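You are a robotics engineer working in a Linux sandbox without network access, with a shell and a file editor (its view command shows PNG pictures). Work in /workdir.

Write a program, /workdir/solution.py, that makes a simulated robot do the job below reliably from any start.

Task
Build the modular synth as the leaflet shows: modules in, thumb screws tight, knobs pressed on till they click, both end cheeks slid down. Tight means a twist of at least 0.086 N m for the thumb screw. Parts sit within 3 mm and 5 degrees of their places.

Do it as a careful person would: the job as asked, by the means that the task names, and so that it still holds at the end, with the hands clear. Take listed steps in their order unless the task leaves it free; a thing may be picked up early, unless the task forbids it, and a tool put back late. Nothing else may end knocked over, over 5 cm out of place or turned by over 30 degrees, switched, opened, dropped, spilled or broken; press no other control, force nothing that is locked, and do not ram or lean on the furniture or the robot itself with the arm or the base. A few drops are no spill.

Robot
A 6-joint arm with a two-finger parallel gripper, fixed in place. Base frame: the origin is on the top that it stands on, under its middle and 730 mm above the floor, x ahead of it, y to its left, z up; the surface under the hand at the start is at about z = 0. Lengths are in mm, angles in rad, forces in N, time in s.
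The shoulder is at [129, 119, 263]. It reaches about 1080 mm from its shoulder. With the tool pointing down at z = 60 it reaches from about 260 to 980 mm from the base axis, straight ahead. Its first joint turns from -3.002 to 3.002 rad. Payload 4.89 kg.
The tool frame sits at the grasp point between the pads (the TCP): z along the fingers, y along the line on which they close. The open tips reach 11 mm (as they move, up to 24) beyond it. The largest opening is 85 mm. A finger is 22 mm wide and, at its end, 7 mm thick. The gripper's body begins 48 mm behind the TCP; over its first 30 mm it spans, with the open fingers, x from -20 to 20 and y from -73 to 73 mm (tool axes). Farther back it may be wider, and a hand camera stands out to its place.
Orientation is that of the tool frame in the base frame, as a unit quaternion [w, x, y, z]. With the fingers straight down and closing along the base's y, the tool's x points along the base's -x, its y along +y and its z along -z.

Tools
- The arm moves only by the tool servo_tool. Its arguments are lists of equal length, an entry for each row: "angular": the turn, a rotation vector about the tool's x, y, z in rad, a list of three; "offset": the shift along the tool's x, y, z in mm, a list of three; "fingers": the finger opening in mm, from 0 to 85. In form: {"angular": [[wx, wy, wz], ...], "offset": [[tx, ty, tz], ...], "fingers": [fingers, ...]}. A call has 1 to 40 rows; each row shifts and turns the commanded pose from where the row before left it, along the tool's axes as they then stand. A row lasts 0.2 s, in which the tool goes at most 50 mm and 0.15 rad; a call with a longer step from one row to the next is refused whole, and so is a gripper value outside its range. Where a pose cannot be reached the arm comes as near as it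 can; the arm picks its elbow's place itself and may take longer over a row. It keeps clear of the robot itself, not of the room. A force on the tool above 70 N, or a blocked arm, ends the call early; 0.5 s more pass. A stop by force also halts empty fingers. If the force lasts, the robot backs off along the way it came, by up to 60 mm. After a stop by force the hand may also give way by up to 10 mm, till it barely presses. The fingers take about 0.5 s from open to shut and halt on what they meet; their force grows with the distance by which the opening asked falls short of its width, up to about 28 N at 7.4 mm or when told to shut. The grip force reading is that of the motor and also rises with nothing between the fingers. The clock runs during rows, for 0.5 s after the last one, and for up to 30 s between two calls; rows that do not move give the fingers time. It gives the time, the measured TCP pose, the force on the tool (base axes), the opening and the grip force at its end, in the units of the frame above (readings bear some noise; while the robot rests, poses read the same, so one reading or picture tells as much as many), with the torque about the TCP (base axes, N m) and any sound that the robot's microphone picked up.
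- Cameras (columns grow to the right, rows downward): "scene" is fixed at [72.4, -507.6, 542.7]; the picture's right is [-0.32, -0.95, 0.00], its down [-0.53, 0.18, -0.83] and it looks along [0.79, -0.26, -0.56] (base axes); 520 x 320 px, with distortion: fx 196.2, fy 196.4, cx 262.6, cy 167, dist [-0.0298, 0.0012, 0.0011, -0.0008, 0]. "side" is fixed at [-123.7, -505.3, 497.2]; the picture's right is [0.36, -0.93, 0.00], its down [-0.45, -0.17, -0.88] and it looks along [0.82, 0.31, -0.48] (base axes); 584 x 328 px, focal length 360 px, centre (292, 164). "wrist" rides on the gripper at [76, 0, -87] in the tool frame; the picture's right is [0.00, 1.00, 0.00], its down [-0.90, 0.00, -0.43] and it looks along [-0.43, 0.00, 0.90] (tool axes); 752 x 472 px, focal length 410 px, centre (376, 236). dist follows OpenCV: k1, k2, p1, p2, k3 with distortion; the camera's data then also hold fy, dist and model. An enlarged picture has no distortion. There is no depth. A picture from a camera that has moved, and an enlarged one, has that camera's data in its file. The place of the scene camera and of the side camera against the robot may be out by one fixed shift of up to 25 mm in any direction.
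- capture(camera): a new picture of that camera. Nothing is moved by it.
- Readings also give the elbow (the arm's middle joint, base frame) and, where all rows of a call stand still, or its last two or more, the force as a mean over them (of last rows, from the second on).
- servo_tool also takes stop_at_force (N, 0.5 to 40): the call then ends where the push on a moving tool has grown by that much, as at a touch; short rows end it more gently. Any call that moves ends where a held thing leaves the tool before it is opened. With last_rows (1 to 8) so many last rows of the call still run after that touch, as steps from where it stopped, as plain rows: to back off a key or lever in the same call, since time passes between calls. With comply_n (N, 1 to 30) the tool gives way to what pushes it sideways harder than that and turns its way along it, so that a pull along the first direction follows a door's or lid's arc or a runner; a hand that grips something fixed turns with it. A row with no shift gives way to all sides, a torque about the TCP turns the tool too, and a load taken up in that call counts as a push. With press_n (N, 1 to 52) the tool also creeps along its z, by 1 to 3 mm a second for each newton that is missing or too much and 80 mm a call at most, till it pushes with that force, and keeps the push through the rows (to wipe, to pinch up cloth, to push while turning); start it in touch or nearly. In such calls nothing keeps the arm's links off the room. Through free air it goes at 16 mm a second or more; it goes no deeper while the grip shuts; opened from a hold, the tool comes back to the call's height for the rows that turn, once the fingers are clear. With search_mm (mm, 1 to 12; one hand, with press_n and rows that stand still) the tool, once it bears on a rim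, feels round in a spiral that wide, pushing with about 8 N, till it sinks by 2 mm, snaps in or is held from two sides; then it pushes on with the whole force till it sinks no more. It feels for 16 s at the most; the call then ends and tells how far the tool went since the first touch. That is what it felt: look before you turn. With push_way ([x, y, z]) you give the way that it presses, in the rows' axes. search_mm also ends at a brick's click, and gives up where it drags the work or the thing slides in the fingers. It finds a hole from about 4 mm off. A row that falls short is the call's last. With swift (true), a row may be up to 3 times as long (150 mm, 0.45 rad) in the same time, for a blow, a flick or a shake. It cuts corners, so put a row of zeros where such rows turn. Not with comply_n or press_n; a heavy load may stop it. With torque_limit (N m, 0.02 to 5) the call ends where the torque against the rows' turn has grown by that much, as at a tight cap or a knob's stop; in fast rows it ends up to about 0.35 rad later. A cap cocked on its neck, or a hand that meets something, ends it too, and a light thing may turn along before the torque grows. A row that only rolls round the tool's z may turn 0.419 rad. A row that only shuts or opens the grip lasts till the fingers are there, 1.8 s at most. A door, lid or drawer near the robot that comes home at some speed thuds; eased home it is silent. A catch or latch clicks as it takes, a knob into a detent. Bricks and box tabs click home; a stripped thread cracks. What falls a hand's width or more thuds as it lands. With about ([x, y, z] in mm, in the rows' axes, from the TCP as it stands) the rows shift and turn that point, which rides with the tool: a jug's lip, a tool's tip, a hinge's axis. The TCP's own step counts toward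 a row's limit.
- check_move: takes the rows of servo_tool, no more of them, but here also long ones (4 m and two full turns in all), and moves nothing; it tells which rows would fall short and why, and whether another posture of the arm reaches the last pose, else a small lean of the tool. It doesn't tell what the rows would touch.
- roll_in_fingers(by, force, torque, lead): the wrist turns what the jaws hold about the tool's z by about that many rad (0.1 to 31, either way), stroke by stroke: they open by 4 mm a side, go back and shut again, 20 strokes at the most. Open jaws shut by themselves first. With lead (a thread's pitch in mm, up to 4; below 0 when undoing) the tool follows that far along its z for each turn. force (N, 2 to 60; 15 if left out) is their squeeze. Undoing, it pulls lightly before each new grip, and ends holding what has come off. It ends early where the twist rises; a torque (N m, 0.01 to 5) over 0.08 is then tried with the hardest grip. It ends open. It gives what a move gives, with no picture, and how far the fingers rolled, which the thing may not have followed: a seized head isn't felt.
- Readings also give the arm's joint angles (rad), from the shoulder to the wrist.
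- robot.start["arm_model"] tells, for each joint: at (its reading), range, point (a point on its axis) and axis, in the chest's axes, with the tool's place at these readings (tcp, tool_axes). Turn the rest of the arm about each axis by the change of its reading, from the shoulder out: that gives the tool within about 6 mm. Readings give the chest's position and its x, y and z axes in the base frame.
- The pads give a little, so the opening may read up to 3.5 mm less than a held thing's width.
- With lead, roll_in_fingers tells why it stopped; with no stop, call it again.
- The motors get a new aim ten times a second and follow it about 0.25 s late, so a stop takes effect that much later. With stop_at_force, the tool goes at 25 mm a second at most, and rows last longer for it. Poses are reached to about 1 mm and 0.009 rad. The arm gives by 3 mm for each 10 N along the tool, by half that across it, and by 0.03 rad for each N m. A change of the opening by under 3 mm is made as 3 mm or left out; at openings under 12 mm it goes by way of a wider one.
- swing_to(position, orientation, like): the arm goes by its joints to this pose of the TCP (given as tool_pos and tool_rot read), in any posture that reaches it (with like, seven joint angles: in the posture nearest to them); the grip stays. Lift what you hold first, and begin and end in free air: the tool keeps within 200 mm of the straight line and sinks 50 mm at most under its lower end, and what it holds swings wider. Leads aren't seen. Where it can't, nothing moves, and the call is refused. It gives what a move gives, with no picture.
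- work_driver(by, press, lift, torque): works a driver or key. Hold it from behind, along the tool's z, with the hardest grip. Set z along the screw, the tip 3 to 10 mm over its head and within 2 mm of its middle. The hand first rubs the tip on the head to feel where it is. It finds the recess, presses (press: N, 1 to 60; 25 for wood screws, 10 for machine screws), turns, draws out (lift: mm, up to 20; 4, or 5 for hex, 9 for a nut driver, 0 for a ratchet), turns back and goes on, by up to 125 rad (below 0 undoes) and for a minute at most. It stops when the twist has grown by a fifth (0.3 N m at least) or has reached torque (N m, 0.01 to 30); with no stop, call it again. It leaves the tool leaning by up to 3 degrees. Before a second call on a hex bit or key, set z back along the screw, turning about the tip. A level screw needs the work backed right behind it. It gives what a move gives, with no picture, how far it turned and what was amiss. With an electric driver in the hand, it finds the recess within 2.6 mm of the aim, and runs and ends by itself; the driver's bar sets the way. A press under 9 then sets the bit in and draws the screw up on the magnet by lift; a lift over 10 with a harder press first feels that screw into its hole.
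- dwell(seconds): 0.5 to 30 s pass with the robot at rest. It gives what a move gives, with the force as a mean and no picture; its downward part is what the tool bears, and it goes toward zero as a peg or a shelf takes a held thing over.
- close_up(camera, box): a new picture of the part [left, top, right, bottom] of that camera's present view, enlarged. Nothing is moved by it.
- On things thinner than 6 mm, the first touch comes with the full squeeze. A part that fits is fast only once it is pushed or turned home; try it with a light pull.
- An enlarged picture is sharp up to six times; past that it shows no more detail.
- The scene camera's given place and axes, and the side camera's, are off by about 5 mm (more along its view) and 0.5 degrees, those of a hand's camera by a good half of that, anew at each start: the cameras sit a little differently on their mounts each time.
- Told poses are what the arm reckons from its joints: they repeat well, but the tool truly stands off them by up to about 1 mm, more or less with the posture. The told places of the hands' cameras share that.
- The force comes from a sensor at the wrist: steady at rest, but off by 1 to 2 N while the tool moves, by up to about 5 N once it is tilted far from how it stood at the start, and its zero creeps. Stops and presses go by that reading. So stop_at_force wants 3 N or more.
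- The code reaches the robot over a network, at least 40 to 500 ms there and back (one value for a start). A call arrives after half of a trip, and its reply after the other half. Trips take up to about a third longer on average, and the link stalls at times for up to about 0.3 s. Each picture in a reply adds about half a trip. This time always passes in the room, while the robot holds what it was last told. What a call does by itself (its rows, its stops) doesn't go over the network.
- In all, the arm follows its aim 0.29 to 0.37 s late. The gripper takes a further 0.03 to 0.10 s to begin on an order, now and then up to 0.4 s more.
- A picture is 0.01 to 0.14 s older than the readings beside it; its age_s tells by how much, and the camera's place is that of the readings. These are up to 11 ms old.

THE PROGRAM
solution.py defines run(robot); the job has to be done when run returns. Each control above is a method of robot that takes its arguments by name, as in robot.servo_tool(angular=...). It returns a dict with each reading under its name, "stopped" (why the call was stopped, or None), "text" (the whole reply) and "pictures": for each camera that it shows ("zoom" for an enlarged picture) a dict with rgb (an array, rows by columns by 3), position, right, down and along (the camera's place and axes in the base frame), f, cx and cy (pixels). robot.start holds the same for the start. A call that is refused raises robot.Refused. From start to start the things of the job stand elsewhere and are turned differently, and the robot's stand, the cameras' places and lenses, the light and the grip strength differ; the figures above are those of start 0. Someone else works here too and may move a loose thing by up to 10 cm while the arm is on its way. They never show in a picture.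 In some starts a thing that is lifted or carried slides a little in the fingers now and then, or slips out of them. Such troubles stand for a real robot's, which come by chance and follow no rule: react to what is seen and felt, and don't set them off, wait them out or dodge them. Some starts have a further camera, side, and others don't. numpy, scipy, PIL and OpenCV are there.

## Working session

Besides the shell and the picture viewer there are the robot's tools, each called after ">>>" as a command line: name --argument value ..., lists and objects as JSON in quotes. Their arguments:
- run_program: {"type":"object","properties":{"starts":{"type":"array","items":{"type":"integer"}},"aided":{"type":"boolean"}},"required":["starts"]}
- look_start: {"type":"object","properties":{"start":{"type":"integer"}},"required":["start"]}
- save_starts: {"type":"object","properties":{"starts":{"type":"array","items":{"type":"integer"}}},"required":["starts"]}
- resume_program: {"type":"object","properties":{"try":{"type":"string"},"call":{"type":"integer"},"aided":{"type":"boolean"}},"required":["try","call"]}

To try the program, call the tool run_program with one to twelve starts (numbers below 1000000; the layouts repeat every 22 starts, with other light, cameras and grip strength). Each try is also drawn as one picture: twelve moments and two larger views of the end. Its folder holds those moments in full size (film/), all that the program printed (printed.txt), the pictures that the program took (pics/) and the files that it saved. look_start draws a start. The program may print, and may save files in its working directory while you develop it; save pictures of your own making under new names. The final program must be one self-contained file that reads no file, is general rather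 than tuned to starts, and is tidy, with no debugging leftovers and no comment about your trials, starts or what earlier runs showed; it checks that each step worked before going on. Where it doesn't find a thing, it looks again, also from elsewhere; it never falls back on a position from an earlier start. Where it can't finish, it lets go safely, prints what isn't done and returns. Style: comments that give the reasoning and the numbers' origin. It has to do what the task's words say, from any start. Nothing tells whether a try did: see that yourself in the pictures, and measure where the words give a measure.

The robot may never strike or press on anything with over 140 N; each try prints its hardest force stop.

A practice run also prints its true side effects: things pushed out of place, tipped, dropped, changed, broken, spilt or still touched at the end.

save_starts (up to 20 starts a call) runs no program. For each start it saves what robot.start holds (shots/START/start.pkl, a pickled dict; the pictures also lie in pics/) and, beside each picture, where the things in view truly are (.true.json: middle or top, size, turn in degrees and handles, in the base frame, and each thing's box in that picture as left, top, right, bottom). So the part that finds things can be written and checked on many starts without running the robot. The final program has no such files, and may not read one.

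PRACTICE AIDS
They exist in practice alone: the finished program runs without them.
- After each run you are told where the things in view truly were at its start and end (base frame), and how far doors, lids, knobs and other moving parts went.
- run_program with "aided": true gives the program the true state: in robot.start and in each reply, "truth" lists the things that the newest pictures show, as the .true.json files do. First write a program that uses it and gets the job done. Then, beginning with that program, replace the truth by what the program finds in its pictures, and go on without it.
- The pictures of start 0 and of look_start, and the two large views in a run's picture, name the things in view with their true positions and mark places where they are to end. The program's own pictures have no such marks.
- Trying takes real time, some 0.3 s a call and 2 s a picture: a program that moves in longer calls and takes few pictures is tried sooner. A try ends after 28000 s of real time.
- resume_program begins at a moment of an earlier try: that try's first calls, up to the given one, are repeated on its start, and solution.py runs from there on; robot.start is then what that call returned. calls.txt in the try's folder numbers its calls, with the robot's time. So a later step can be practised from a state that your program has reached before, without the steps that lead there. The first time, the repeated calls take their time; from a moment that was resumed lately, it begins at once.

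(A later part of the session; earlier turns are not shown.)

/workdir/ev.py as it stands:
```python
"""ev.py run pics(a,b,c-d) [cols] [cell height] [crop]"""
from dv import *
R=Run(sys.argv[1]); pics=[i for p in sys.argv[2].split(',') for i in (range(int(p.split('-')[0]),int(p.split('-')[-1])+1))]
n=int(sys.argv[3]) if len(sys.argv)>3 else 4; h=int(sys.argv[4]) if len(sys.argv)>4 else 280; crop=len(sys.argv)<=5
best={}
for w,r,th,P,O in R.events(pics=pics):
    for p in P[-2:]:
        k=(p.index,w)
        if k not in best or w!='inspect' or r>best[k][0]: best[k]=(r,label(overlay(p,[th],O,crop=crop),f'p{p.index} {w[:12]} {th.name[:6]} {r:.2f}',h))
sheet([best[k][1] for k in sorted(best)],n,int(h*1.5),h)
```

>>> run_program --starts '[57,58,59,60,61,62,63,64,65,66,67,68]' --aided true

```text
start 57: the program ran to its end; ended at 1764 s after 536 calls; force stops 0; side effects: none; picture: runs/029_start57/film.png
truly, at the start (base frame, mm): synth skiff middle [677.0, -169.0, 30.0], turned 89.0 degrees; oscillator module middle [472.0, -282.0, 24.0], turned -177.0 degrees; filter module middle [989.0, -110.0, 24.0], turned -30.0 degrees; envelope module middle [314.0, -391.0, 24.0], turned -7.0 degrees; amplifier module middle [821.0, -117.0, 24.0], turned 148.0 degrees; wooden end cheek middle [938.0, -420.0, 28.0], turned -30.0 degrees; wooden end cheek middle [443.0, -379.0, 28.0], turned -95.0 degrees; thumb screw middle [853.0, -376.0, 8.0], turned -144.0 degrees; thumb screw middle [701.0, -421.0, 8.0], turned -12.0 degrees; thumb screw middle [567.0, -224.0, 8.0], turned -125.0 degrees; thumb screw middle [434.0, -181.0, 8.0], turned 178.0 degrees; red knob middle [1040.0, -252.0, 9.0], turned 71.0 degrees; red knob middle [537.0, -266.0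, 9.0], turned 14.0 degrees; yellow knob middle [897.0, -255.0, 9.0], turned 13.0 degrees; yellow knob middle [531.0, -139.0, 9.0], turned 125.0 degrees; blue knob middle [789.0, -307.0, 9.0], turned -42.0 degrees
truly, at the end (base frame, mm): synth skiff middle [673.0, -168.0, 30.0], turned 89.0 degrees; oscillator module middle [672.0, -246.0, 50.0], turned 89.0 degrees; filter module middle [673.0, -194.0, 50.0], turned 89.0 degrees; envelope module middle [674.0, -143.0, 50.0], turned 89.0 degrees; amplifier module middle [675.0, -92.0, 50.0], turned 89.0 degrees; wooden end cheek middle [671.0, -283.0, 35.0], turned -91.0 degrees; wooden end cheek middle [676.0, -53.0, 35.0], turned 89.0 degrees; thumb screw middle [612.0, -244.0, 56.0], turned 132.0 degrees; thumb screw middle [616.0, -90.0, 56.0], turned 180.0 degrees; thumb screw middle [613.0, -192.0, 56.0], turned 153.0 degrees; thumb screw middle [614.0, -141.0, 56.0], turned 154.0 degrees; red knob middle [647.0, -245.0, 66.0], turned -97.0 degrees; red knob middle [697.0, -246.0, 66.0], turned 60.0 degrees; yellow knob middle [648.0, -194.0, 66.0], turned 42.0 degrees; yellow knob middle [698.0, -195.0, 66.0], turned 152.0 degrees; blue knob middle [699.0, -144.0, 66.0], turned -12.0 degrees
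The synth is built.
calls 536 pics 155 t 1764 real 2654 cpu 88 from 00:38

start 58: the program ran to its end; ended at 2051 s after 607 calls; force stops 0; side effects: none; picture: runs/029_start58/film.png
truly, at the start (base frame, mm): synth skiff middle [483.0, -209.0, 30.0], turned 93.0 degrees; oscillator module middle [356.0, -246.0, 24.0], turned -2.0 degrees; filter module middle [901.0, -282.0, 24.0], turned 84.0 degrees; envelope module middle [260.0, -285.0, 24.0], turned 177.0 degrees; amplifier module middle [684.0, -149.0, 24.0], turned -40.0 degrees; wooden end cheek middle [749.0, -431.0, 28.0], turned -107.0 degrees; wooden end cheek middle [323.0, -435.0, 28.0], turned -87.0 degrees; thumb screw middle [734.0, -297.0, 8.0], turned 14.0 degrees; thumb screw middle [855.0, -413.0, 8.0], turned 1.0 degrees; thumb screw middle [426.0, -384.0, 8.0], turned 16.0 degrees; thumb screw middle [382.0, -393.0, 8.0], turned 87.0 degrees; red knob middle [929.0, -522.0, 9.0], turned -169.0 degrees; red knob middle [243.0, -387.0, 9.0], turned -168.0 degrees; yellow knob middle [784.0, -367.0, 9.0], turned 36.0 degrees; yellow knob middle [419.0, -461.0, 9.0], turned 10.0 degrees; blue knob middle [917.0, -188.0, 9.0], turned 27.0 degrees
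truly, at the end (base frame, mm): synth skiff middle [478.0, -207.0, 30.0], turned 91.0 degrees; oscillator module middle [481.0, -285.0, 50.0], turned 91.0 degrees; filter module middle [480.0, -233.0, 50.0], turned 91.0 degrees; envelope module middle [479.0, -182.0, 50.0], turned 91.0 degrees; amplifier module middle [477.0, -131.0, 50.0], turned 91.0 degrees; wooden end cheek middle [476.0, -92.0, 35.0], turned 91.0 degrees; wooden end cheek middle [482.0, -323.0, 35.0], turned -89.0 degrees; thumb screw middle [418.0, -131.0, 56.0], turned 26.0 degrees; thumb screw middle [420.0, -234.0, 56.0], turned 32.0 degrees; thumb screw middle [419.0, -183.0, 56.0], turned 110.0 degrees; thumb screw middle [421.0, -286.0, 56.0], turned 111.0 degrees; red knob middle [456.0, -285.0, 66.0], turned 41.0 degrees; red knob middle [506.0, -284.0, 66.0], turned 60.0 degrees; yellow knob middle [455.0, -234.0, 66.0], turned 102.0 degrees; yellow knob middle [505.0, -233.0, 66.0], turned 72.0 degrees; blue knob middle [454.0, -183.0, 66.0], turned 43.0 degrees
thumb screw of the oscillator: the screw's tip does not find the panel
left cheek: the cheek left the fingers
The synth is built.
calls 607 pics 183 t 2051 real 3069 cpu 118 from 00:38

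start 59: the program ran to its end; ended at 1627 s after 482 calls; force stops 0; side effects: none; picture: runs/029_start59/film.png
truly, at the start (base frame, mm): synth skiff middle [636.0, -126.0, 30.0], turned 176.0 degrees; oscillator module middle [359.0, -149.0, 24.0], turned -11.0 degrees; filter module middle [855.0, -281.0, 24.0], turned 170.0 degrees; envelope module middle [361.0, -303.0, 24.0], turned 114.0 degrees; amplifier module middle [846.0, -68.0, 24.0], turned -168.0 degrees; wooden end cheek middle [835.0, -388.0, 28.0], turned -90.0 degrees; wooden end cheek middle [368.0, -399.0, 28.0], turned -95.0 degrees; thumb screw middle [864.0, -451.0, 8.0], turned -16.0 degrees; thumb screw middle [628.0, -321.0, 8.0], turned -19.0 degrees; thumb screw middle [561.0, -252.0, 8.0], turned -82.0 degrees; thumb screw middle [338.0, -527.0, 8.0], turned -85.0 degrees; red knob middle [944.0, -371.0, 9.0], turned -118.0 degrees; red knob middle [257.0, -442.0, 9.0], turned -161.0 degrees; yellow knob middle [964.0, -314.0, 9.0], turned 4.0 degrees; yellow knob middle [467.0, -396.0, 9.0], turned -38.0 degrees; blue knob middle [922.0, -493.0, 9.0], turned -87.0 degrees
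truly, at the end (base frame, mm): synth skiff middle [634.0, -127.0, 30.0], turned 175.0 degrees; oscillator module middle [711.0, -133.0, 50.0], turned 175.0 degrees; filter module middle [660.0, -128.0, 50.0], turned 175.0 degrees; envelope module middle [608.0, -125.0, 50.0], turned 175.0 degrees; amplifier module middle [558.0, -120.0, 50.0], turned 175.0 degrees; wooden end cheek middle [749.0, -137.0, 35.0], turned -5.0 degrees; wooden end cheek middle [519.0, -117.0, 35.0], turned 175.0 degrees; thumb screw middle [553.0, -179.0, 56.0], turned -91.0 degrees; thumb screw middle [604.0, -183.0, 56.0], turned -153.0 degrees; thumb screw middle [706.0, -192.0, 56.0], turned -114.0 degrees; thumb screw middle [655.0, -188.0, 56.0], turned -138.0 degrees; red knob middle [713.0, -108.0, 66.0], turned 163.0 degrees; red knob middle [709.0, -158.0, 66.0], turned 106.0 degrees; yellow knob middle [658.0, -153.0, 66.0], turned -64.0 degrees; yellow knob middle [662.0, -103.0, 66.0], turned -120.0 degrees; blue knob middle [611.0, -100.0, 66.0], turned 43.0 degrees
The synth is built.
calls 482 pics 145 t 1627 real 2487 cpu 85 from 00:38

start 60: the program ran to its end; ended at 1392 s after 544 calls; force stops 0; side effects: none; picture: runs/029_start60/film.png
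truly, at the start (base frame, mm): synth skiff middle [626.0, -200.0, 30.0], turned -101.0 degrees; oscillator module middle [412.0, -261.0, 24.0], turned -162.0 degrees; filter module middle [953.0, -298.0, 24.0], turned -103.0 degrees; envelope module middle [305.0, -188.0, 24.0], turned -169.0 degrees; amplifier module middle [783.0, -132.0, 24.0], turned 157.0 degrees; wooden end cheek middle [844.0, -432.0, 28.0], turned -86.0 degrees; wooden end cheek middle [392.0, -360.0, 28.0], turned -91.0 degrees; thumb screw middle [804.0, -352.0, 8.0], turned 147.0 degrees; thumb screw middle [349.0, -407.0, 8.0], turned 50.0 degrees; thumb screw middle [411.0, -445.0, 8.0], turned -135.0 degrees; red knob middle [621.0, -368.0, 9.0], turned 95.0 degrees; red knob middle [296.0, -398.0, 9.0], turned -155.0 degrees; yellow knob middle [979.0, -512.0, 9.0], turned 138.0 degrees; yellow knob middle [341.0, -458.0, 9.0], turned -19.0 degrees; blue knob middle [735.0, -438.0, 9.0], turned -94.0 degrees; blue knob middle [480.0, -416.0, 9.0], turned -172.0 degrees
truly, at the end (base frame, mm): synth skiff middle [627.0, -200.0, 30.0], turned -101.0 degrees; oscillator module middle [642.0, -124.0, 50.0], turned -102.0 degrees; filter module middle [631.0, -175.0, 50.0], turned -101.0 degrees; envelope module middle [622.0, -226.0, 50.0], turned -101.0 degrees; amplifier module middle [783.0, -132.0, 24.0], turned 157.0 degrees; wooden end cheek middle [844.0, -432.0, 28.0], turned -86.0 degrees; wooden end cheek middle [392.0, -360.0, 28.0], turned -91.0 degrees; thumb screw middle [804.0, -352.0, 8.0], turned 147.0 degrees; thumb screw middle [953.0, -368.0, 8.0], turned -68.0 degrees; thumb screw middle [349.0, -407.0, 8.0], turned 50.0 degrees; thumb screw middle [411.0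, -445.0, 8.0], turned -135.0 degrees; red knob middle [621.0, -368.0, 9.0], turned 95.0 degrees; red knob middle [296.0, -398.0, 9.0], turned -155.0 degrees; yellow knob middle [979.0, -512.0, 9.0], turned 138.0 degrees; yellow knob middle [341.0, -458.0, 9.0], turned -19.0 degrees; blue knob middle [735.0, -438.0, 9.0], turned -94.0 degrees
envelope module: the envelope module is not home: it stands 3.4 mm high
envelope module: the envelope module is not home: it stands 3.3 mm high
envelope module: the envelope module is not home: it stands 3.4 mm high
envelope module: the envelope module is not home: it stands 3.2 mm high
envelope module: the envelope module is not home: it stands 3.4 mm high
envelope module: the envelope module is not home: it stands 3.4 mm high
envelope module: the envelope module is not home: it stands 3.4 mm high
envelope module: a move fell short
envelope module: the envelope module is not home: it stands 3.6 mm high
envelope module: the envelope module is not home: it stands 3.5 mm high
envelope module: a move fell short
envelope module: the envelope module is not home: it stands 3.6 mm high
giving up on the envelope module
Not done: envelope module, amplifier module, thumb screw of the oscillator, thumb screw of the filter, thumb screw of the envelope, thumb screw of the amplifier, rear red knob, front red knob, rear yellow knob, front yellow knob, rear blue knob, front blue knob, rear white knob, front white knob, left cheek, right cheek
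calls 544 pics 185 t 1392 real 1989 cpu 251 from 00:38

start 61: the program ran to its end; ended at 2540 s after 902 calls; force stops 1, the hardest at 70 N; side effects: none; picture: runs/029_start61/film.png
truly, at the start (base frame, mm): synth skiff middle [555.0, -200.0, 30.0], turned 93.0 degrees; oscillator module middle [410.0, -193.0, 24.0], turned -152.0 degrees; filter module middle [928.0, -371.0, 24.0], turned 164.0 degrees; envelope module middle [261.0, -207.0, 24.0], turned -1.0 degrees; amplifier module middle [755.0, -147.0, 24.0], turned 176.0 degrees; wooden end cheek middle [765.0, -332.0, 28.0], turned -123.0 degrees; wooden end cheek middle [318.0, -414.0, 28.0], turned -83.0 degrees; thumb screw middle [695.0, -150.0, 8.0], turned -55.0 degrees; thumb screw middle [673.0, -322.0, 8.0], turned -61.0 degrees; thumb screw middle [512.0, -364.0, 8.0], turned 125.0 degrees; thumb screw middle [327.0, -301.0, 8.0], turned 49.0 degrees; red knob middle [828.0, -99.0, 9.0], turned -58.0 degrees; red knob middle [267.0, -351.0, 9.0], turned -31.0 degrees; yellow knob middle [736.0, -412.0, 9.0], turned -87.0 degrees; yellow knob middle [331.0, -346.0, 9.0], turned -5.0 degrees; blue knob middle [854.0, -303.0, 9.0], turned -176.0 degrees
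truly, at the end (base frame, mm): synth skiff middle [550.0, -199.0, 30.0], turned 91.0 degrees; oscillator module middle [552.0, -276.0, 50.0], turned 91.0 degrees; filter module middle [551.0, -225.0, 50.0], turned 92.0 degrees; envelope module middle [550.0, -174.0, 50.0], turned 92.0 degrees; amplifier module middle [549.0, -122.0, 50.0], turned 91.0 degrees; wooden end cheek middle [552.0, -314.0, 35.0], turned -89.0 degrees; wooden end cheek middle [548.0, -83.0, 35.0], turned 91.0 degrees; thumb screw middle [493.0, -277.0, 56.0], turned 158.0 degrees; thumb screw middle [489.0, -123.0, 56.0], turned 167.0 degrees; thumb screw middle [490.0, -175.0, 56.0], turned 21.0 degrees; thumb screw middle [491.0, -226.0, 56.0], turned 160.0 degrees; red knob middle [577.0, -275.0, 66.0], turned -42.0 degrees; red knob middle [527.0, -277.0, 66.0], turned 13.0 degrees; yellow knob middle [575.0, -224.0, 66.0], turned -41.0 degrees; yellow knob middle [526.0, -226.0, 66.0], turned 70.0 degrees; blue knob middle [575.0, -173.0, 66.0], turned -147.0 degrees
thumb screw of the envelope: the thumb screw of the envelope does not go in
thumb screw of the envelope: the screw left the fingers
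thumb screw of the envelope: a move was stopped: stopped in row 2: the arm was blocked (forearm on something outside); the commanded pose is now the measured one
thumb screw of the amplifier: the thumb screw of the amplifier does not go in
thumb screw of the amplifier: the thumb screw of the amplifier does not go in
thumb screw of the amplifier: the screw left the fingers
rear blue knob: the blue knob left the fingers
front white knob: the fingers closed to 0 mm on the white knob, not 19
The synth is built.
calls 902 pics 272 t 2540 real 4158 cpu 227 from 00:37

start 62: the program ran to its end; ended at 859 s after 321 calls; force stops 0; side effects: none; picture: runs/029_start62/film.png
truly, at the start (base frame, mm): synth skiff middle [610.0, -233.0, 30.0], turned 180.0 degrees; oscillator module middle [518.0, -63.0, 24.0], turned -22.0 degrees; filter module middle [771.0, -12.0, 24.0], turned -144.0 degrees; envelope module middle [407.0, -150.0, 24.0], turned -4.0 degrees; amplifier module middle [869.0, -292.0, 24.0], turned -168.0 degrees; wooden end cheek middle [819.0, -401.0, 28.0], turned -95.0 degrees; wooden end cheek middle [382.0, -324.0, 28.0], turned 5.0 degrees; thumb screw middle [768.0, -133.0, 8.0], turned -107.0 degrees; thumb screw middle [914.0, -509.0, 8.0], turned 18.0 degrees; thumb screw middle [663.0, -127.0, 8.0], turned 177.0 degrees; thumb screw middle [444.0, -322.0, 8.0], turned 16.0 degrees; red knob middle [775.0, -198.0, 9.0], turned -166.0 degrees; red knob middle [356.0, -429.0, 9.0], turned 8.0 degrees; yellow knob middle [668.0, -419.0, 9.0], turned 148.0 degrees; yellow knob middle [309.0, -367.0, 9.0], turned 76.0 degrees; blue knob middle [776.0, -262.0, 9.0], turned -14.0 degrees
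truly, at the end (base frame, mm): synth skiff middle [610.0, -233.0, 30.0], turned 180.0 degrees; oscillator module middle [259.0, -551.0, 24.0], turned -100.0 degrees; filter module middle [771.0, -12.0, 24.0], turned -144.0 degrees; envelope module middle [407.0, -150.0, 24.0], turned -4.0 degrees; amplifier module middle [581.0, -18.0, 24.0], turned -2.0 degrees; wooden end cheek middle [819.0, -383.0, 28.0], turned -107.0 degrees; wooden end cheek middle [382.0, -324.0, 28.0], turned 5.0 degrees; thumb screw middle [768.0, -133.0, 8.0], turned -107.0 degrees; thumb screw middle [914.0, -509.0, 8.0], turned 18.0 degrees; thumb screw middle [663.0, -127.0, 8.0], turned 177.0 degrees; thumb screw middle [444.0, -322.0, 8.0], turned 16.0 degrees; red knob middle [775.0, -198.0, 9.0], turned -166.0 degrees; red knob middle [356.0, -429.0, 9.0], turned 8.0 degrees; yellow knob middle [660.0, -400.0, 9.0], turned 117.0 degrees; yellow knob middle [309.0, -367.0, 9.0], turned 76.0 degrees; blue knob middle [776.0, -262.0, 9.0], turned -14.0 degrees
oscillator module: a move fell short
oscillator module: what looked like the skiff is something else
oscillator module: no oscillator was found that the hand can get at
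oscillator module: no oscillator was found that the hand can get at
oscillator module: no oscillator was found that the hand can get at
oscillator module: no oscillator was found that the hand can get at
oscillator module: no oscillator was found that the hand can get at
oscillator module: the oscillator is no longer where it was
oscillator module: a move fell short
oscillator module: what looked like the skiff is something else
oscillator module: no oscillator was found that the hand can get at
oscillator module: no oscillator was found that the hand can get at
giving up on the oscillator module
Not done: oscillator module, filter module, envelope module, amplifier module, thumb screw of the oscillator, thumb screw of the filter, thumb screw of the envelope, thumb screw of the amplifier, rear red knob, front red knob, rear yellow knob, front yellow knob, rear blue knob, front blue knob, rear white knob, front white knob, left cheek, right cheek
calls 321 pics 142 t 859 real 1601 cpu 589 from 00:38

start 63: the program ran to its end; ended at 2895 s after 980 calls; force stops 0; side effects: none; picture: runs/029_start63/film.png
truly, at the start (base frame, mm): synth skiff middle [568.0, -306.0, 30.0], turned -178.0 degrees; oscillator module middle [389.0, -243.0, 24.0], turned 179.0 degrees; filter module middle [895.0, -229.0, 24.0], turned 49.0 degrees; envelope module middle [256.0, -184.0, 24.0], turned -167.0 degrees; amplifier module middle [773.0, -155.0, 24.0], turned -16.0 degrees; wooden end cheek middle [841.0, -502.0, 28.0], turned 3.0 degrees; wooden end cheek middle [289.0, -389.0, 28.0], turned -87.0 degrees; thumb screw middle [723.0, -263.0, 8.0], turned 75.0 degrees; thumb screw middle [779.0, -351.0, 8.0], turned 60.0 degrees; thumb screw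 middle [403.0, -434.0, 8.0], turned -63.0 degrees; thumb screw middle [372.0, -58.0, 8.0], turned 59.0 degrees; red knob middle [773.0, -429.0, 9.0], turned 89.0 degrees; red knob middle [285.0, -439.0, 9.0], turned -56.0 degrees; yellow knob middle [393.0, -357.0, 9.0], turned -142.0 degrees; blue knob middle [626.0, -138.0, 9.0], turned 53.0 degrees; blue knob middle [549.0, -135.0, 9.0], turned -36.0 degrees
truly, at the end (base frame, mm): synth skiff middle [567.0, -306.0, 30.0], turned -178.0 degrees; oscillator module middle [645.0, -303.0, 50.0], turned -178.0 degrees; filter module middle [593.0, -306.0, 50.0], turned -178.0 degrees; envelope module middle [541.0, -307.0, 50.0], turned -178.0 degrees; amplifier module middle [490.0, -309.0, 50.0], turned -178.0 degrees; wooden end cheek middle [682.0, -303.0, 35.0], turned 2.0 degrees; wooden end cheek middle [835.0, -222.0, 28.0], turned 163.0 degrees; thumb screw middle [595.0, -365.0, 56.0], turned -155.0 degrees; thumb screw middle [492.0, -368.0, 56.0], turned 101.0 degrees; thumb screw middle [646.0, -363.0, 56.0], turned 122.0 degrees; thumb screw middle [543.0, -366.0, 56.0], turned 140.0 degrees; red knob middle [644.0, -278.0, 66.0], turned 45.0 degrees; red knob middle [646.0, -328.0, 66.0], turned -84.0 degrees; yellow knob middle [594.0, -331.0, 66.0], turned 81.0 degrees; yellow knob middle [592.0, -281.0, 66.0], turned -126.0 degrees; blue knob middle [542.0, -332.0, 66.0], turned -8.0 degrees
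thumb screw of the filter: the fingers closed to 0 mm on the screw, not 16
thumb screw of the envelope: the screw left the fingers
thumb screw of the envelope: the thumb screw of the envelope does not go in
left cheek: the fingers closed to 10 mm on the cheek, not 16
left cheek: no cheek was found that the hand can get at
right cheek: the fingers closed to 10 mm on the cheek, not 16
right cheek: no cheek was found that the hand can get at
right cheek: the fingers closed to 10 mm on the cheek, not 16
right cheek: no cheek was found that the hand can get at
right cheek: no cheek was found that the hand can get at
right cheek: no cheek was found that the hand can get at
right cheek: no cheek was found that the hand can get at
right cheek: the fingers closed to 10 mm on the cheek, not 16
right cheek: no cheek was found that the hand can get at
right cheek: no cheek was found that the hand can get at
right cheek: the fingers closed to 10 mm on the cheek, not 16
right cheek: no cheek was found that the hand can get at
giving up on the right cheek
Not done: right cheek
calls 980 pics 348 t 2895 real 4442 cpu 233 from 00:37

start 64: the program ran to its end; ended at 1670 s after 499 calls; force stops 0; side effects: none; picture: runs/029_start64/film.png
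truly, at the start (base frame, mm): synth skiff middle [572.0, -230.0, 30.0], turned -178.0 degrees; oscillator module middle [372.0, -163.0, 24.0], turned -167.0 degrees; filter module middle [890.0, -89.0, 24.0], turned -180.0 degrees; envelope module middle [255.0, -139.0, 24.0], turned -163.0 degrees; amplifier module middle [704.0, -44.0, 24.0], turned 171.0 degrees; wooden end cheek middle [903.0, -304.0, 28.0], turned 92.0 degrees; wooden end cheek middle [335.0, -388.0, 28.0], turned -90.0 degrees; thumb screw middle [782.0, -346.0, 8.0], turned -89.0 degrees; thumb screw middle [846.0, -391.0, 8.0], turned -22.0 degrees; thumb screw middle [362.0, -344.0, 8.0], turned 80.0 degrees; thumb screw middle [612.0, -106.0, 8.0], turned 73.0 degrees; red knob middle [742.0, -390.0, 9.0], turned 0.0 degrees; red knob middle [376.0, -273.0, 9.0], turned 34.0 degrees; yellow knob middle [710.0, -342.0, 9.0], turned 27.0 degrees; yellow knob middle [406.0, -346.0, 9.0], turned 91.0 degrees; blue knob middle [905.0, -200.0, 9.0], turned 123.0 degrees
truly, at the end (base frame, mm): synth skiff middle [572.0, -230.0, 30.0], turned -178.0 degrees; oscillator module middle [649.0, -228.0, 50.0], turned -179.0 degrees; filter module middle [598.0, -229.0, 50.0], turned -178.0 degrees; envelope module middle [546.0, -231.0, 50.0], turned -178.0 degrees; amplifier module middle [495.0, -232.0, 50.0], turned -179.0 degrees; wooden end cheek middle [687.0, -227.0, 35.0], turned 1.0 degrees; wooden end cheek middle [456.0, -233.0, 35.0], turned -178.0 degrees; thumb screw middle [496.0, -291.0, 56.0], turned -140.0 degrees; thumb screw middle [599.0, -288.0, 56.0], turned -153.0 degrees; thumb screw middle [650.0, -287.0, 56.0], turned -108.0 degrees; thumb screw middle [547.0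, -290.0, 56.0], turned -112.0 degrees; red knob middle [650.0, -253.0, 66.0], turned -43.0 degrees; red knob middle [649.0, -203.0, 66.0], turned 7.0 degrees; yellow knob middle [597.0, -204.0, 66.0], turned -17.0 degrees; yellow knob middle [599.0, -254.0, 66.0], turned 92.0 degrees; blue knob middle [547.0, -256.0, 66.0], turned 51.0 degrees
front white knob: the white knob left the fingers
The synth is built.
calls 499 pics 155 t 1670 real 2530 cpu 93 from 00:38

start 65: the program ran to its end; ended at 1828 s after 526 calls; force stops 0; side effects: none; picture: runs/029_start65/film.png
truly, at the start (base frame, mm): synth skiff middle [684.0, -283.0, 30.0], turned 179.0 degrees; oscillator module middle [492.0, -325.0, 24.0], turned 15.0 degrees; filter module middle [997.0, -114.0, 24.0], turned 113.0 degrees; envelope module middle [375.0, -318.0, 24.0], turned -13.0 degrees; amplifier module middle [883.0, -287.0, 24.0], turned -176.0 degrees; wooden end cheek middle [953.0, -409.0, 28.0], turned -74.0 degrees; wooden end cheek middle [404.0, -434.0, 28.0], turned -103.0 degrees; thumb screw middle [740.0, -467.0, 8.0], turned 5.0 degrees; thumb screw middle [842.0, -428.0, 8.0], turned 54.0 degrees; thumb screw middle [634.0, -413.0, 20.0], turned 2.0 degrees; thumb screw middle [353.0, -195.0, 8.0], turned 177.0 degrees; red knob middle [766.0, -144.0, 9.0], turned 152.0 degrees; red knob middle [297.0, -447.0, 9.0], turned -41.0 degrees; yellow knob middle [1004.0, -262.0, 9.0], turned -83.0 degrees; yellow knob middle [656.0, -175.0, 9.0], turned 19.0 degrees; blue knob middle [942.0, -315.0, 9.0], turned 68.0 degrees
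truly, at the end (base frame, mm): synth skiff middle [682.0, -284.0, 30.0], turned 179.0 degrees; oscillator module middle [760.0, -287.0, 50.0], turned 179.0 degrees; filter module middle [708.0, -285.0, 50.0], turned 179.0 degrees; envelope module middle [657.0, -284.0, 50.0], turned 179.0 degrees; amplifier module middle [606.0, -283.0, 50.0], turned 179.0 degrees; wooden end cheek middle [798.0, -287.0, 35.0], turned -1.0 degrees; wooden end cheek middle [567.0, -282.0, 35.0], turned 179.0 degrees; thumb screw middle [604.0, -341.0, 56.0], turned -84.0 degrees; thumb screw middle [655.0, -342.0, 56.0], turned -134.0 degrees; thumb screw middle [758.0, -345.0, 56.0], turned -5.0 degrees; thumb screw middle [707.0, -344.0, 56.0], turned -107.0 degrees; red knob middle [759.0, -312.0, 66.0], turned 75.0 degrees; red knob middle [761.0, -262.0, 66.0], turned -11.0 degrees; yellow knob middle [708.0, -310.0, 66.0], turned -145.0 degrees; yellow knob middle [709.0, -260.0, 66.0], turned 4.0 degrees; blue knob middle [657.0, -259.0, 66.0], turned 8.0 degrees
envelope module: the fingers closed to 0 mm on the envelope, not 12
The synth is built.
calls 526 pics 160 t 1828 real 2843 cpu 107 from 00:37

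start 66: the program ran to its end; ended at 1180 s after 330 calls; force stops 0; side effects: none; picture: runs/029_start66/film.png
truly, at the start (base frame, mm): synth skiff middle [651.0, -166.0, 30.0], turned 157.0 degrees; oscillator module middle [449.0, -241.0, 24.0], turned 171.0 degrees; filter module middle [975.0, -212.0, 24.0], turned 107.0 degrees; envelope module middle [345.0, -206.0, 24.0], turned 7.0 degrees; amplifier module middle [843.0, -278.0, 24.0], turned -175.0 degrees; wooden end cheek middle [853.0, -409.0, 28.0], turned -99.0 degrees; wooden end cheek middle [436.0, -386.0, 28.0], turned -91.0 degrees; thumb screw middle [872.0, -26.0, 8.0], turned -110.0 degrees; thumb screw middle [688.0, -321.0, 8.0], turned 61.0 degrees; thumb screw middle [336.0, -329.0, 8.0], turned -150.0 degrees; thumb screw middle [482.0, -422.0, 8.0], turned -5.0 degrees; red knob middle [943.0, -291.0, 9.0], turned -23.0 degrees; red knob middle [484.0, -341.0, 9.0], turned 9.0 degrees; yellow knob middle [819.0, -22.0, 9.0], turned 63.0 degrees; yellow knob middle [428.0, -47.0, 9.0], turned 39.0 degrees; blue knob middle [925.0, -473.0, 9.0], turned -71.0 degrees
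truly, at the end (base frame, mm): synth skiff middle [651.0, -166.0, 30.0], turned 157.0 degrees; oscillator module middle [722.0, -197.0, 50.0], turned 157.0 degrees; filter module middle [968.0, -147.0, 24.0], turned 172.0 degrees; envelope module middle [345.0, -206.0, 24.0], turned 7.0 degrees; amplifier module middle [292.0, -572.0, 24.0], turned -100.0 degrees; wooden end cheek middle [853.0, -409.0, 28.0], turned -99.0 degrees; wooden end cheek middle [436.0, -386.0, 28.0], turned -91.0 degrees; thumb screw middle [872.0, -26.0, 8.0], turned -110.0 degrees; thumb screw middle [688.0, -321.0, 8.0], turned 61.0 degrees; thumb screw middle [336.0, -329.0, 8.0], turned -150.0 degrees; thumb screw middle [482.0, -422.0, 8.0], turned -5.0 degrees; red knob middle [943.0, -291.0, 9.0], turned -23.0 degrees; red knob middle [484.0, -341.0, 9.0], turned 9.0 degrees; yellow knob middle [819.0, -22.0, 9.0], turned 63.0 degrees; yellow knob middle [428.0, -47.0, 9.0], turned 39.0 degrees; blue knob middle [925.0, -473.0, 9.0], turned -71.0 degrees
filter module: the filter left the fingers
filter module: no filter was found that the hand can get at
filter module: no filter was found that the hand can get at
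filter module: no filter was found that the hand can get at
filter module: no filter was found that the hand can get at
filter module: no filter was found that the hand can get at
filter module: no filter was found that the hand can get at
filter module: no filter was found that the hand can get at
filter module: no filter was found that the hand can get at
filter module: no filter was found that the hand can get at
filter module: the filter is no longer where it was
filter module: no filter was found that the hand can get at
giving up on the filter module
Not done: filter module, envelope module, amplifier module, thumb screw of the oscillator, thumb screw of the filter, thumb screw of the envelope, thumb screw of the amplifier, rear red knob, front red knob, rear yellow knob, front yellow knob, rear blue knob, front blue knob, rear white knob, front white knob, left cheek, right cheek
calls 330 pics 146 t 1180 real 2091 cpu 826 from 00:38

start 67: the program ran to its end; ended at 1774 s after 498 calls; force stops 0; side effects: none; picture: runs/029_start67/film.png
truly, at the start (base frame, mm): synth skiff middle [702.0, -131.0, 30.0], turned 22.0 degrees; oscillator module middle [514.0, -254.0, 24.0], turned -174.0 degrees; filter module middle [1065.0, -177.0, 24.0], turned -21.0 degrees; envelope module middle [425.0, -258.0, 24.0], turned -179.0 degrees; amplifier module middle [900.0, -227.0, 24.0], turned 167.0 degrees; wooden end cheek middle [955.0, -428.0, 28.0], turned -100.0 degrees; wooden end cheek middle [395.0, -546.0, 28.0], turned 134.0 degrees; thumb screw middle [852.0, -448.0, 8.0], turned -30.0 degrees; thumb screw middle [786.0, -340.0, 8.0], turned 111.0 degrees; thumb screw middle [648.0, -364.0, 8.0], turned 13.0 degrees;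 thumb screw middle [421.0, -417.0, 8.0], turned 19.0 degrees; red knob middle [984.0, -490.0, 9.0], turned 73.0 degrees; red knob middle [509.0, -145.0, 9.0], turned -50.0 degrees; yellow knob middle [741.0, -364.0, 9.0], turned -164.0 degrees; yellow knob middle [587.0, -463.0, 9.0], turned -78.0 degrees; blue knob middle [846.0, -399.0, 9.0], turned -118.0 degrees
truly, at the end (base frame, mm): synth skiff middle [699.0, -130.0, 30.0], turned 23.0 degrees; oscillator module middle [628.0, -161.0, 50.0], turned 23.0 degrees; filter module middle [676.0, -141.0, 50.0], turned 23.0 degrees; envelope module middle [723.0, -120.0, 50.0], turned 23.0 degrees; amplifier module middle [771.0, -100.0, 50.0], turned 23.0 degrees; wooden end cheek middle [806.0, -85.0, 35.0], turned 23.0 degrees; wooden end cheek middle [593.0, -174.0, 35.0], turned -157.0 degrees; thumb screw middle [747.0, -45.0, 56.0], turned 123.0 degrees; thumb screw middle [653.0, -86.0, 56.0], turned 94.0 degrees; thumb screw middle [700.0, -65.0, 56.0], turned 35.0 degrees; thumb screw middle [605.0, -106.0, 56.0], turned 110.0 degrees; red knob middle [638.0, -184.0, 66.0], turned 87.0 degrees; red knob middle [618.0, -138.0, 66.0], turned -88.0 degrees; yellow knob middle [666.0, -118.0, 66.0], turned 175.0 degrees; yellow knob middle [686.0, -164.0, 66.0], turned -85.0 degrees; blue knob middle [713.0, -97.0, 66.0], turned -155.0 degrees
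The synth is built.
calls 498 pics 148 t 1774 real 2753 cpu 86 from 00:37

start 68: the program ran to its end; ended at 1649 s after 479 calls; force stops 0; side effects: none; picture: runs/029_start68/film.png
truly, at the start (base frame, mm): synth skiff middle [649.0, -302.0, 30.0], turned -179.0 degrees; oscillator module middle [452.0, -313.0, 24.0], turned 168.0 degrees; filter module middle [986.0, -248.0, 24.0], turned -157.0 degrees; envelope module middle [323.0, -137.0, 24.0], turned 157.0 degrees; amplifier module middle [780.0, -53.0, 24.0], turned -124.0 degrees; wooden end cheek middle [835.0, -421.0, 28.0], turned -99.0 degrees; wooden end cheek middle [356.0, -456.0, 28.0], turned -96.0 degrees; thumb screw middle [825.0, -210.0, 8.0], turned -168.0 degrees; thumb screw middle [474.0, -412.0, 8.0], turned -37.0 degrees; thumb screw middle [370.0, -496.0, 8.0], turned -170.0 degrees; red knob middle [830.0, -371.0, 9.0], turned 135.0 degrees; red knob middle [485.0, -74.0, 9.0], turned -54.0 degrees; yellow knob middle [642.0, -119.0, 9.0], turned 158.0 degrees; yellow knob middle [444.0, -209.0, 9.0], turned -16.0 degrees; blue knob middle [865.0, -212.0, 9.0], turned 177.0 degrees; blue knob middle [324.0, -293.0, 9.0], turned -31.0 degrees
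truly, at the end (base frame, mm): synth skiff middle [648.0, -302.0, 30.0], turned -180.0 degrees; oscillator module middle [726.0, -302.0, 50.0], turned -180.0 degrees; filter module middle [673.0, -303.0, 50.0], turned 180.0 degrees; envelope module middle [622.0, -302.0, 50.0], turned -180.0 degrees; amplifier module middle [571.0, -302.0, 50.0], turned -180.0 degrees; wooden end cheek middle [764.0, -302.0, 35.0], turned 0.0 degrees; wooden end cheek middle [533.0, -303.0, 35.0], turned -180.0 degrees; thumb screw middle [674.0, -361.0, 56.0], turned -115.0 degrees; thumb screw middle [725.0, -361.0, 56.0], turned -140.0 degrees; thumb screw middle [623.0, -361.0, 56.0], turned -110.0 degrees; thumb screw middle [571.0, -362.0, 56.0], turned -82.0 degrees; red knob middle [726.0, -277.0, 66.0], turned 135.0 degrees; red knob middle [726.0, -327.0, 66.0], turned -115.0 degrees; yellow knob middle [673.0, -328.0, 66.0], turned 100.0 degrees; yellow knob middle [673.0, -278.0, 66.0], turned -62.0 degrees; blue knob middle [623.0, -327.0, 66.0], turned 118.0 degrees
The synth is built.
calls 479 pics 144 t 1649 real 2467 cpu 88 from 00:38
```

```bash
cd /workdir; grep -n 'build envelope' runs/029_start60/log.txt | head -1; awk '/build envelope/{f=1} f{print; n++} n>110{exit}' runs/029_start60/log.txt | grep -v '~servo\|measure_held \.\|hand_over\|loose\|measure_skiff [a-z]' | sed 's/  */ /g' | cut -c1-190 | head -60
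```

```text
110:  67 p27     168  build envelope module
 67 p27 168 build envelope module
 67 p27 168 fetch envelope module
 67 p27 168 inspect <envelope [ 305.3 -188. 23.7] yaw 10.8>
 69 p28 171 either_end 0.66 <envelope [ 305. -188.1 23.8] yaw -169.2> stage 0
 69 p28 171 -> True <envelope [ 305. -188.1 23.8] yaw -169.2> TRUE [305.0, -188.0, 24.0] yaw -169.0 tilt 0
 69 p28 171 take <envelope [ 305. -188.1 23.8] yaw -169.2> grasp(tilt 54 w12 o22 askew False)
 71 p29 176 merit 0.67 in take
 74 p29 186 insert envelope module
 76 p30 190 fit_held 0.79 moved 0.7 0.4deg
 76 p30 190 held [-37.1 0.1 41. ] [0.809, 0.003, -0.587] <envelope [ 619.9 -225.5 123.3] yaw -102.2> TRUE [621.0, -226.0, 124.0] yaw -102.0 tilt 0
 76 p30 190 refit envelope module .
 76 p30 190 support 0.78 in refit
 76 p30 190 skiff <skiff [ 625.7 -200.2 25.9] yaw -101.7> seat <envelope [ 620.5 -225.3 49.6] yaw -101.7>
 76 p30 190 lower envelope module (0, 0)
 78 p31 193 fit_held 0.83 moved 0.7 0.2deg
 78 p31 193 held [-36.5 0.1 40.6] [0.811, 0.003, -0.585] <envelope [ 620.4 -226. 89.3] yaw -101.7> TRUE [621.0, -226.0, 89.0] yaw -102.0 tilt 0
 78 p31 193 refit envelope module .
 78 p31 193 support 0.74 in refit
 78 p31 193 skiff <skiff [ 625.8 -199.9 25.9] yaw -101.8> seat <envelope [ 620.5 -225. 49.6] yaw -101.8>
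 81 p32 202 fit_held 0.85 moved 0.5 0.4deg
 81 p32 202 held [-36.9 -0.3 40.5] [0.815, 0.003, -0.579] <envelope [ 620.6 -225.3 49.5] yaw -101.7> TRUE [621.0, -226.0, 50.0] yaw -101.0 tilt 0
 81 p32 202 -> True height -0.1
 81 p32 202 let_go
 83 p32 208 finish envelope module 0
 83 p32 208 measure_seated envelope module
 85 p33 212 merit 0.44 in measure_seated
 85 p33 212 -> 3.28 TRUE [622.0, -226.0, 50.0] yaw -101.0 tilt 0
 85 p33 212 press envelope module 3.28 22
 89 p33 224 measure_seated envelope module
 91 p34 226 merit 0.42 in measure_seated
 91 p34 226 -> 3.46 TRUE [622.0, -226.0, 50.0] yaw -101.0 tilt 0
 91 p34 226 press envelope module 3.46 28
 95 p34 239 measure_seated envelope module
 97 p35 241 merit 0.43 in measure_seated
 97 p35 241 -> 3.33 TRUE [622.0, -226.0, 50.0] yaw -101.0 tilt 0
 97 p35 241 press envelope module 3.33 34
 101 p35 254 measure_seated envelope module
 103 p36 256 merit 0.43 in measure_seated
 103 p36 256 -> 3.44 TRUE [622.0, -226.0, 50.0] yaw -101.0 tilt 0
 103 p36 256 !!! Trouble the envelope module is not home: it stands 3.4 mm high
 103 p36 256 withdraw
 104 p36 259 survey
 124 p46 293 support 0.64 in survey
 124 p46 293 lens [-1.9 0.3 3.9] skiff <skiff [ 625.8 -199.9 25.9] yaw -101.8> far 1044.0 leaflet [ 602.8 -495.6]
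 124 p46 293 finish envelope module 0
 124 p46 293 measure_seated envelope module
 126 p47 318 merit 0.44 in measure_seated
 126 p47 318 -> 3.64 TRUE [622.0, -226.0, 50.0] yaw -101.0 tilt 0
 126 p47 318 press envelope module 3.64 22
 130 p47 330 measure_seated envelope module
 132 p48 332 merit 0.43 in measure_seated
 132 p48 332 -> 3.67 TRUE [622.0, -226.0, 50.0] yaw -101.0 tilt 0
 132 p48 332 press envelope module 3.67 28
```

```bash
cd /workdir; ./py ev.py 029_start60 27,33 2 472 nocrop; cat > t35.py <<'E'
# stats of measure_seated heights
import glob,re,collections,numpy as np
H=collections.defaultdict(list)
for f in sorted(glob.glob('runs/02[3479]_*/log.txt')):
    L=open(f).read().splitlines()
    for i,l in enumerate(L):
        m=re.search(r'measure_seated (.*)',l)
        if m and ' in measure' not in l:
            for l2 in L[i+1:i+9]:
                m2=re.search(r'  -> (-?[\d.]+) TRUE \[[^,]*,[^,]*, ([\d.]+)\]',l2)
                if m2:
                    k=m.group(1).split()[-1]; k='screw' if 'screw' in m.group(1) else k
                    H[k,float(m2.group(2))].append((float(m2.group(1)),f[5:16])); break
for k in sorted(H):
    v=np.array([h for h,_ in H[k]]); print(k,len(v),np.percentile(v,[0,5,50,95,100]).round(1),collections.Counter(r for h,r in H[k] if abs(h-np.median(v))>1.3).most_common(4))
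E
./py t35.py
```

```text
('cheek', 35.0) 79 [-1.1 -0.8 -0.2  0.7  1. ] []
('knob', 9.0) 10 [-0.7 -0.6  0.3  1.1  1.2] []
('knob', 66.0) 272 [-1.2 -0.9 -0.4  1.   1.3] [('023_start1/', 1), ('023_start10', 1), ('023_start12', 1), ('023_start2/', 1)]
('knob', 67.0) 208 [-0.2  0.2  0.9  1.4  1.8] []
('module', 50.0) 229 [-1.3 -0.8 -0.   3.5  3.7] [('029_start60', 46), ('024_start41', 1), ('029_start63', 1)]
('module', 51.0) 1 [0.7 0.7 0.7 0.7 0.7] []
('screw', 56.0) 176 [-1.2 -1.  -0.3  0.2  0.4] []
('screw', 60.0) 176 [3.  3.1 3.9 4.2 4.6] []
```

View /workdir/v/a.png

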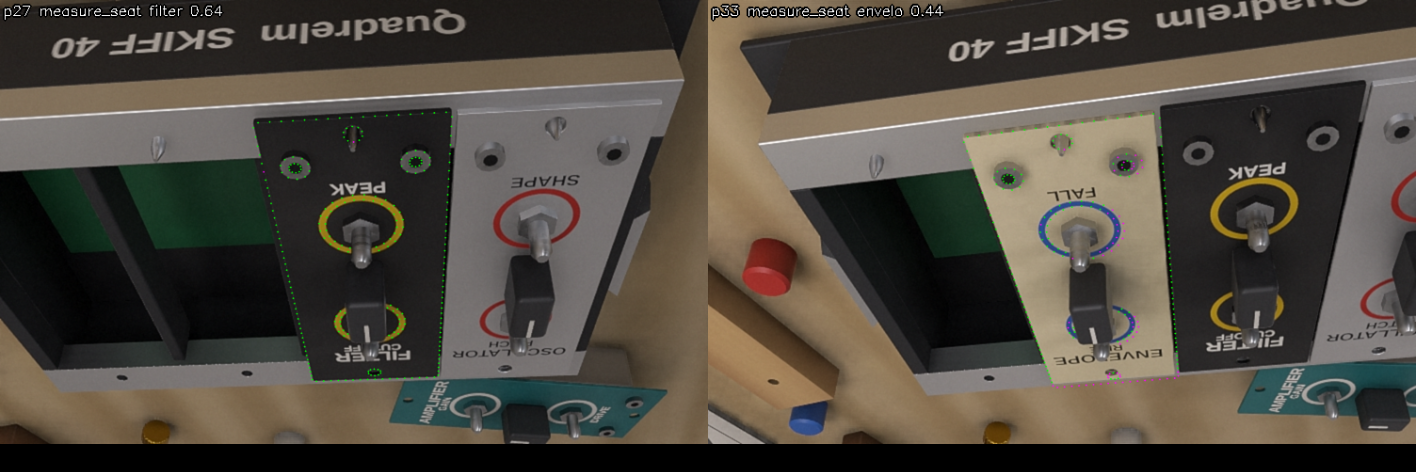

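```bash
cd /workdir; awk '/build left cheek/{f=1} f{print; n++} n>260{exit}' runs/029_start63/log.txt | grep -v '~servo n[0-9]* f ->.*w85\|measure_held \.\|hand_over\|measure_skiff [a-z]\|refit\|support\|skiff <\|held \[\|fit_held\|withdraw\|let_go' | sed 's/  */ /g; s/stopped in row \([0-9]*\): the force.*/TOUCH/' | cut -c1-170 | head -62
```

```text
 575 p173 1951 build left cheek
 575 p173 1951 fetch left cheek
 575 p173 1951 inspect <cheek [ 285.6 -388. 28. ] yaw 92.4>
 579 p175 1963 either_end 0.45 <cheek [ 288.7 -388.9 28. ] yaw -87.2> stage 2
 579 p175 1963 -> True <cheek [ 288.7 -388.9 28. ] yaw -87.2> TRUE [289.0, -389.0, 28.0] yaw -87.0 tilt 0
 579 p175 1963 bring_nearer <cheek [ 288.7 -388.9 28. ] yaw -87.2>
 579 p175 1963 take <cheek [ 288.7 -388.9 28. ] yaw -87.2> grasp(tilt 35 w16 o32 askew False)
 580 p175 1972 ~servo n18 f -> [362.7, -384.7, 109.0] w32.5 F[-2.0, -0.9, -0.5] 
 581 p176 1972 merit 0.24 in take
 582 p176 1977 ~servo n19 f4.0 -> [335.4, -386.1, 27.9] w32.5 F[-1.7, -0.8, -0.6] 
 583 p176 1979 ~servo n3 f -> [335.5, -386.1, 27.9] w16.1 F[-1.6, -0.7, -0.5] 
 584 p176 1982 ~servo n9 f -> [335.4, -385.8, 111.1] w16.1 F[-1.9, -0.7, -2.0] 
 584 p176 1982 put_down .
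 585 p176 1989 ~servo n28 f -> [820.5, -221.8, 148.2] w16.1 F[-1.1, 0.2, -2.5] 
 586 p176 1993 ~servo n18 f4.0 -> [820.1, -221.7, 115.9] w16.1 F[-1.3, -0.1, -1.1] 
 587 p176 1995 ~servo n3 f -> [820.2, -221.7, 115.3] w23.9 F[-1.3, 0.4, -2.1] 
 588 p176 1998 ~servo n7 f -> [820.7, -221.7, 186.1] w23.9 F[-1.4, 0.2, -2.3] 
 588 p176 1998 inspect <cheek [ 820. -220. 68.8] yaw 165.0 z[-0.26, -0.97, 0.0]>
 590 p177 2004 ODD wooden end cheek [821.0, -220.0, 69.0] 165.0 90
 592 p178 2010 either_end 0.54 <cheek [ 818.9 -220.6 68.8] yaw 164.3 z[-0.27, -0.96, 0.0]> stage 1
 592 p178 2010 -> True <cheek [ 818.9 -220.6 68.8] yaw 164.3 z[-0.27, -0.96, 0.0]> TRUE [821.0, -220.0, 69.0] yaw 165.0 tilt 90
 592 p178 2010 bring_nearer <cheek [ 818.9 -220.6 68.8] yaw 164.3 z[-0.27, -0.96, 0.0]>
 592 p178 2010 take <cheek [ 818.9 -220.6 68.8] yaw 164.3 z[-0.27, -0.96, 0.0]> grasp(tilt 35 w16 o32 askew False)
 593 p178 2020 ~servo n33 f -> [804.3, -273.0, 160.7] w32.0 F[0.3, -1.5, 0.7] 
 594 p179 2020 merit 0.56 in take
 595 p179 2025 ~servo n19 f4.0 -> [812.3, -249.1, 78.9] w32.0 F[-0.1, -1.4, 0.9] 
 596 p179 2027 ~servo n3 f -> [812.2, -249.2, 79.1] w15.6 F[-0.2, -1.9, 1.5] 
 597 p179 2030 ~servo n9 f -> [812.3, -249.5, 162.0] w15.6 F[0.1, -1.5, -0.3] 
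 597 p179 2030 put_down .
 598 p179 2034 ~servo n18 f -> [822.8, -210.5, 90.2] w15.6 F[-1.3, 0.3, -2.9] 
 599 p179 2039 ~servo n18 f4.0 -> [822.7, -211.0, 57.7] w15.6 F[-1.2, 0.4, -2.6] 
 600 p179 2041 ~servo n3 f -> [822.6, -211.0, 57.7] w23.9 F[-1.2, 0.6, -2.3] 
 601 p179 2043 ~servo n7 f -> [822.5, -210.7, 127.2] w23.9 F[-1.4, 0.3, -2.6] 
 601 p179 2043 inspect <cheek [ 820. -220. 27.6] yaw 165.0>
 602 p179 2048 ~servo n16 f -> [741.5, -198.3, 158.0] w84.8 F[1.0, -0.1, -0.7] 
 603 p180 2048 ODD wooden end cheek [822.0, -219.0, 28.0] 167.0 180
 604 p180 2053 ~servo n20 f -> [844.5, -250.7, 175.9] w84.8 F[-1.1, -0.8, -0.7] 
 605 p181 2053 either_end 0.39 <cheek [ 820.6 -219.8 27.6] yaw 166.2> stage 0
 605 p181 2053 -> True <cheek [ 820.6 -219.8 27.6] yaw 166.2> TRUE [822.0, -219.0, 28.0] yaw 167.0 tilt 180
 605 p181 2053 take <cheek [ 820.6 -219.8 27.6] yaw 166.2> grasp(tilt 0 w16 o32 askew False)
 606 p181 2062 ~servo n34 f -> [818.7, -227.2, 149.8] w32.0 F[-0.4, -0.2, -0.5] 
 607 p182 2062 merit 0.45 in take
 608 p182 2068 ~servo n19 f4.0 -> [819.8, -227.2, 65.1] w32.0 F[-0.5, -0.2, -0.5] 
 609 p182 2070 ~servo n3 f -> [819.7, -227.2, 64.8] w9.6 F[-0.5, -0.1, -0.3] 
 609 p182 2070 back_out grasp(tilt 0 w16 o32 askew False) the fingers closed to 10 mm on the cheek, not 16
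 610 p182 2072 ~servo n3 f -> [819.7, -227.2, 64.7] w31.7 F[-0.7, 0.1, -0.4] 
 611 p182 2074 ~servo n6 f -> [818.8, -227.0, 150.1] w31.7 F[-0.6, -0.5, -0.9] 
 611 p182 2074 !!! Lost the fingers closed to 10 mm on the cheek, not 16
 612 p182 2077 ~servo n11 f12.0 -> [818.7, -227.3, 200.1] w31.7 F[-0.4, -0.1, -0.9] 
 612 p182 2077 survey
 614 p183 2081 ODD wooden end cheek [825.0, -219.0, 28.0] 166.0 180
 632 p192 2110 loose cheek[838, -505]s2 cheek[838, -504]
 632 p192 2110 fetch left cheek
 632 p192 2110 inspect <cheek [ 837.6 -505. 27.6] yaw -177.4>
 636 p194 2134 either_end 0.22 <cheek [ 839. -503.4 27.6] yaw -178.0> stage 0
 636 p194 2134 -> False <clutter [ 837.6 -505. 27.6] yaw -177.4> 
 636 p194 2134 inspect <cheek [ 837.8 -504.4 28. ] yaw 2.7>
 640 p196 2149 either_end 0.28 <cheek [ 839.2 -503.5 28. ] yaw -177.9> stage 0
 640 p196 2149 -> False <clutter [ 837.8 -504.4 28. ] yaw 2.7> 
 640 p196 2149 !!! Lost no cheek was found that the hand can get at
 641 p196 2152 ~servo n10 f12.0 -> [767.6, -462.8, 200.3] w85.3 F[0.0, 0.4, -1.0] 
 641 p196 2152 survey
```

```bash
cd /workdir; ./py ev.py 029_start63 174,175,180,181,193,194 3 300 nocrop; grep -h 'either_end.*cheek' runs/02[3479]_*/log.txt | awk '{print $5}' | sort -n | awk '{a[NR]=$1} END{print NR, a[1],a[int(NR*.05)],a[int(NR*.25)],a[int(NR/2)]}'; grep -h 'either_end.*cheek' runs/029_start63/log.txt | awk '{printf "%s/s%s ", $5,$NF}'
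```

```text
114 0.22 0.31 0.41 0.52
0.45/s2 0.54/s1 0.39/s0 0.22/s0 0.28/s0 0.38/s0 0.36/s0 0.33/s0 0.37/s0 0.32/s0 0.34/s0 0.32/s0 0.32/s0 0.35/s0 0.33/s0 0.27/s0 0.37/s0 0.31/s0 
```

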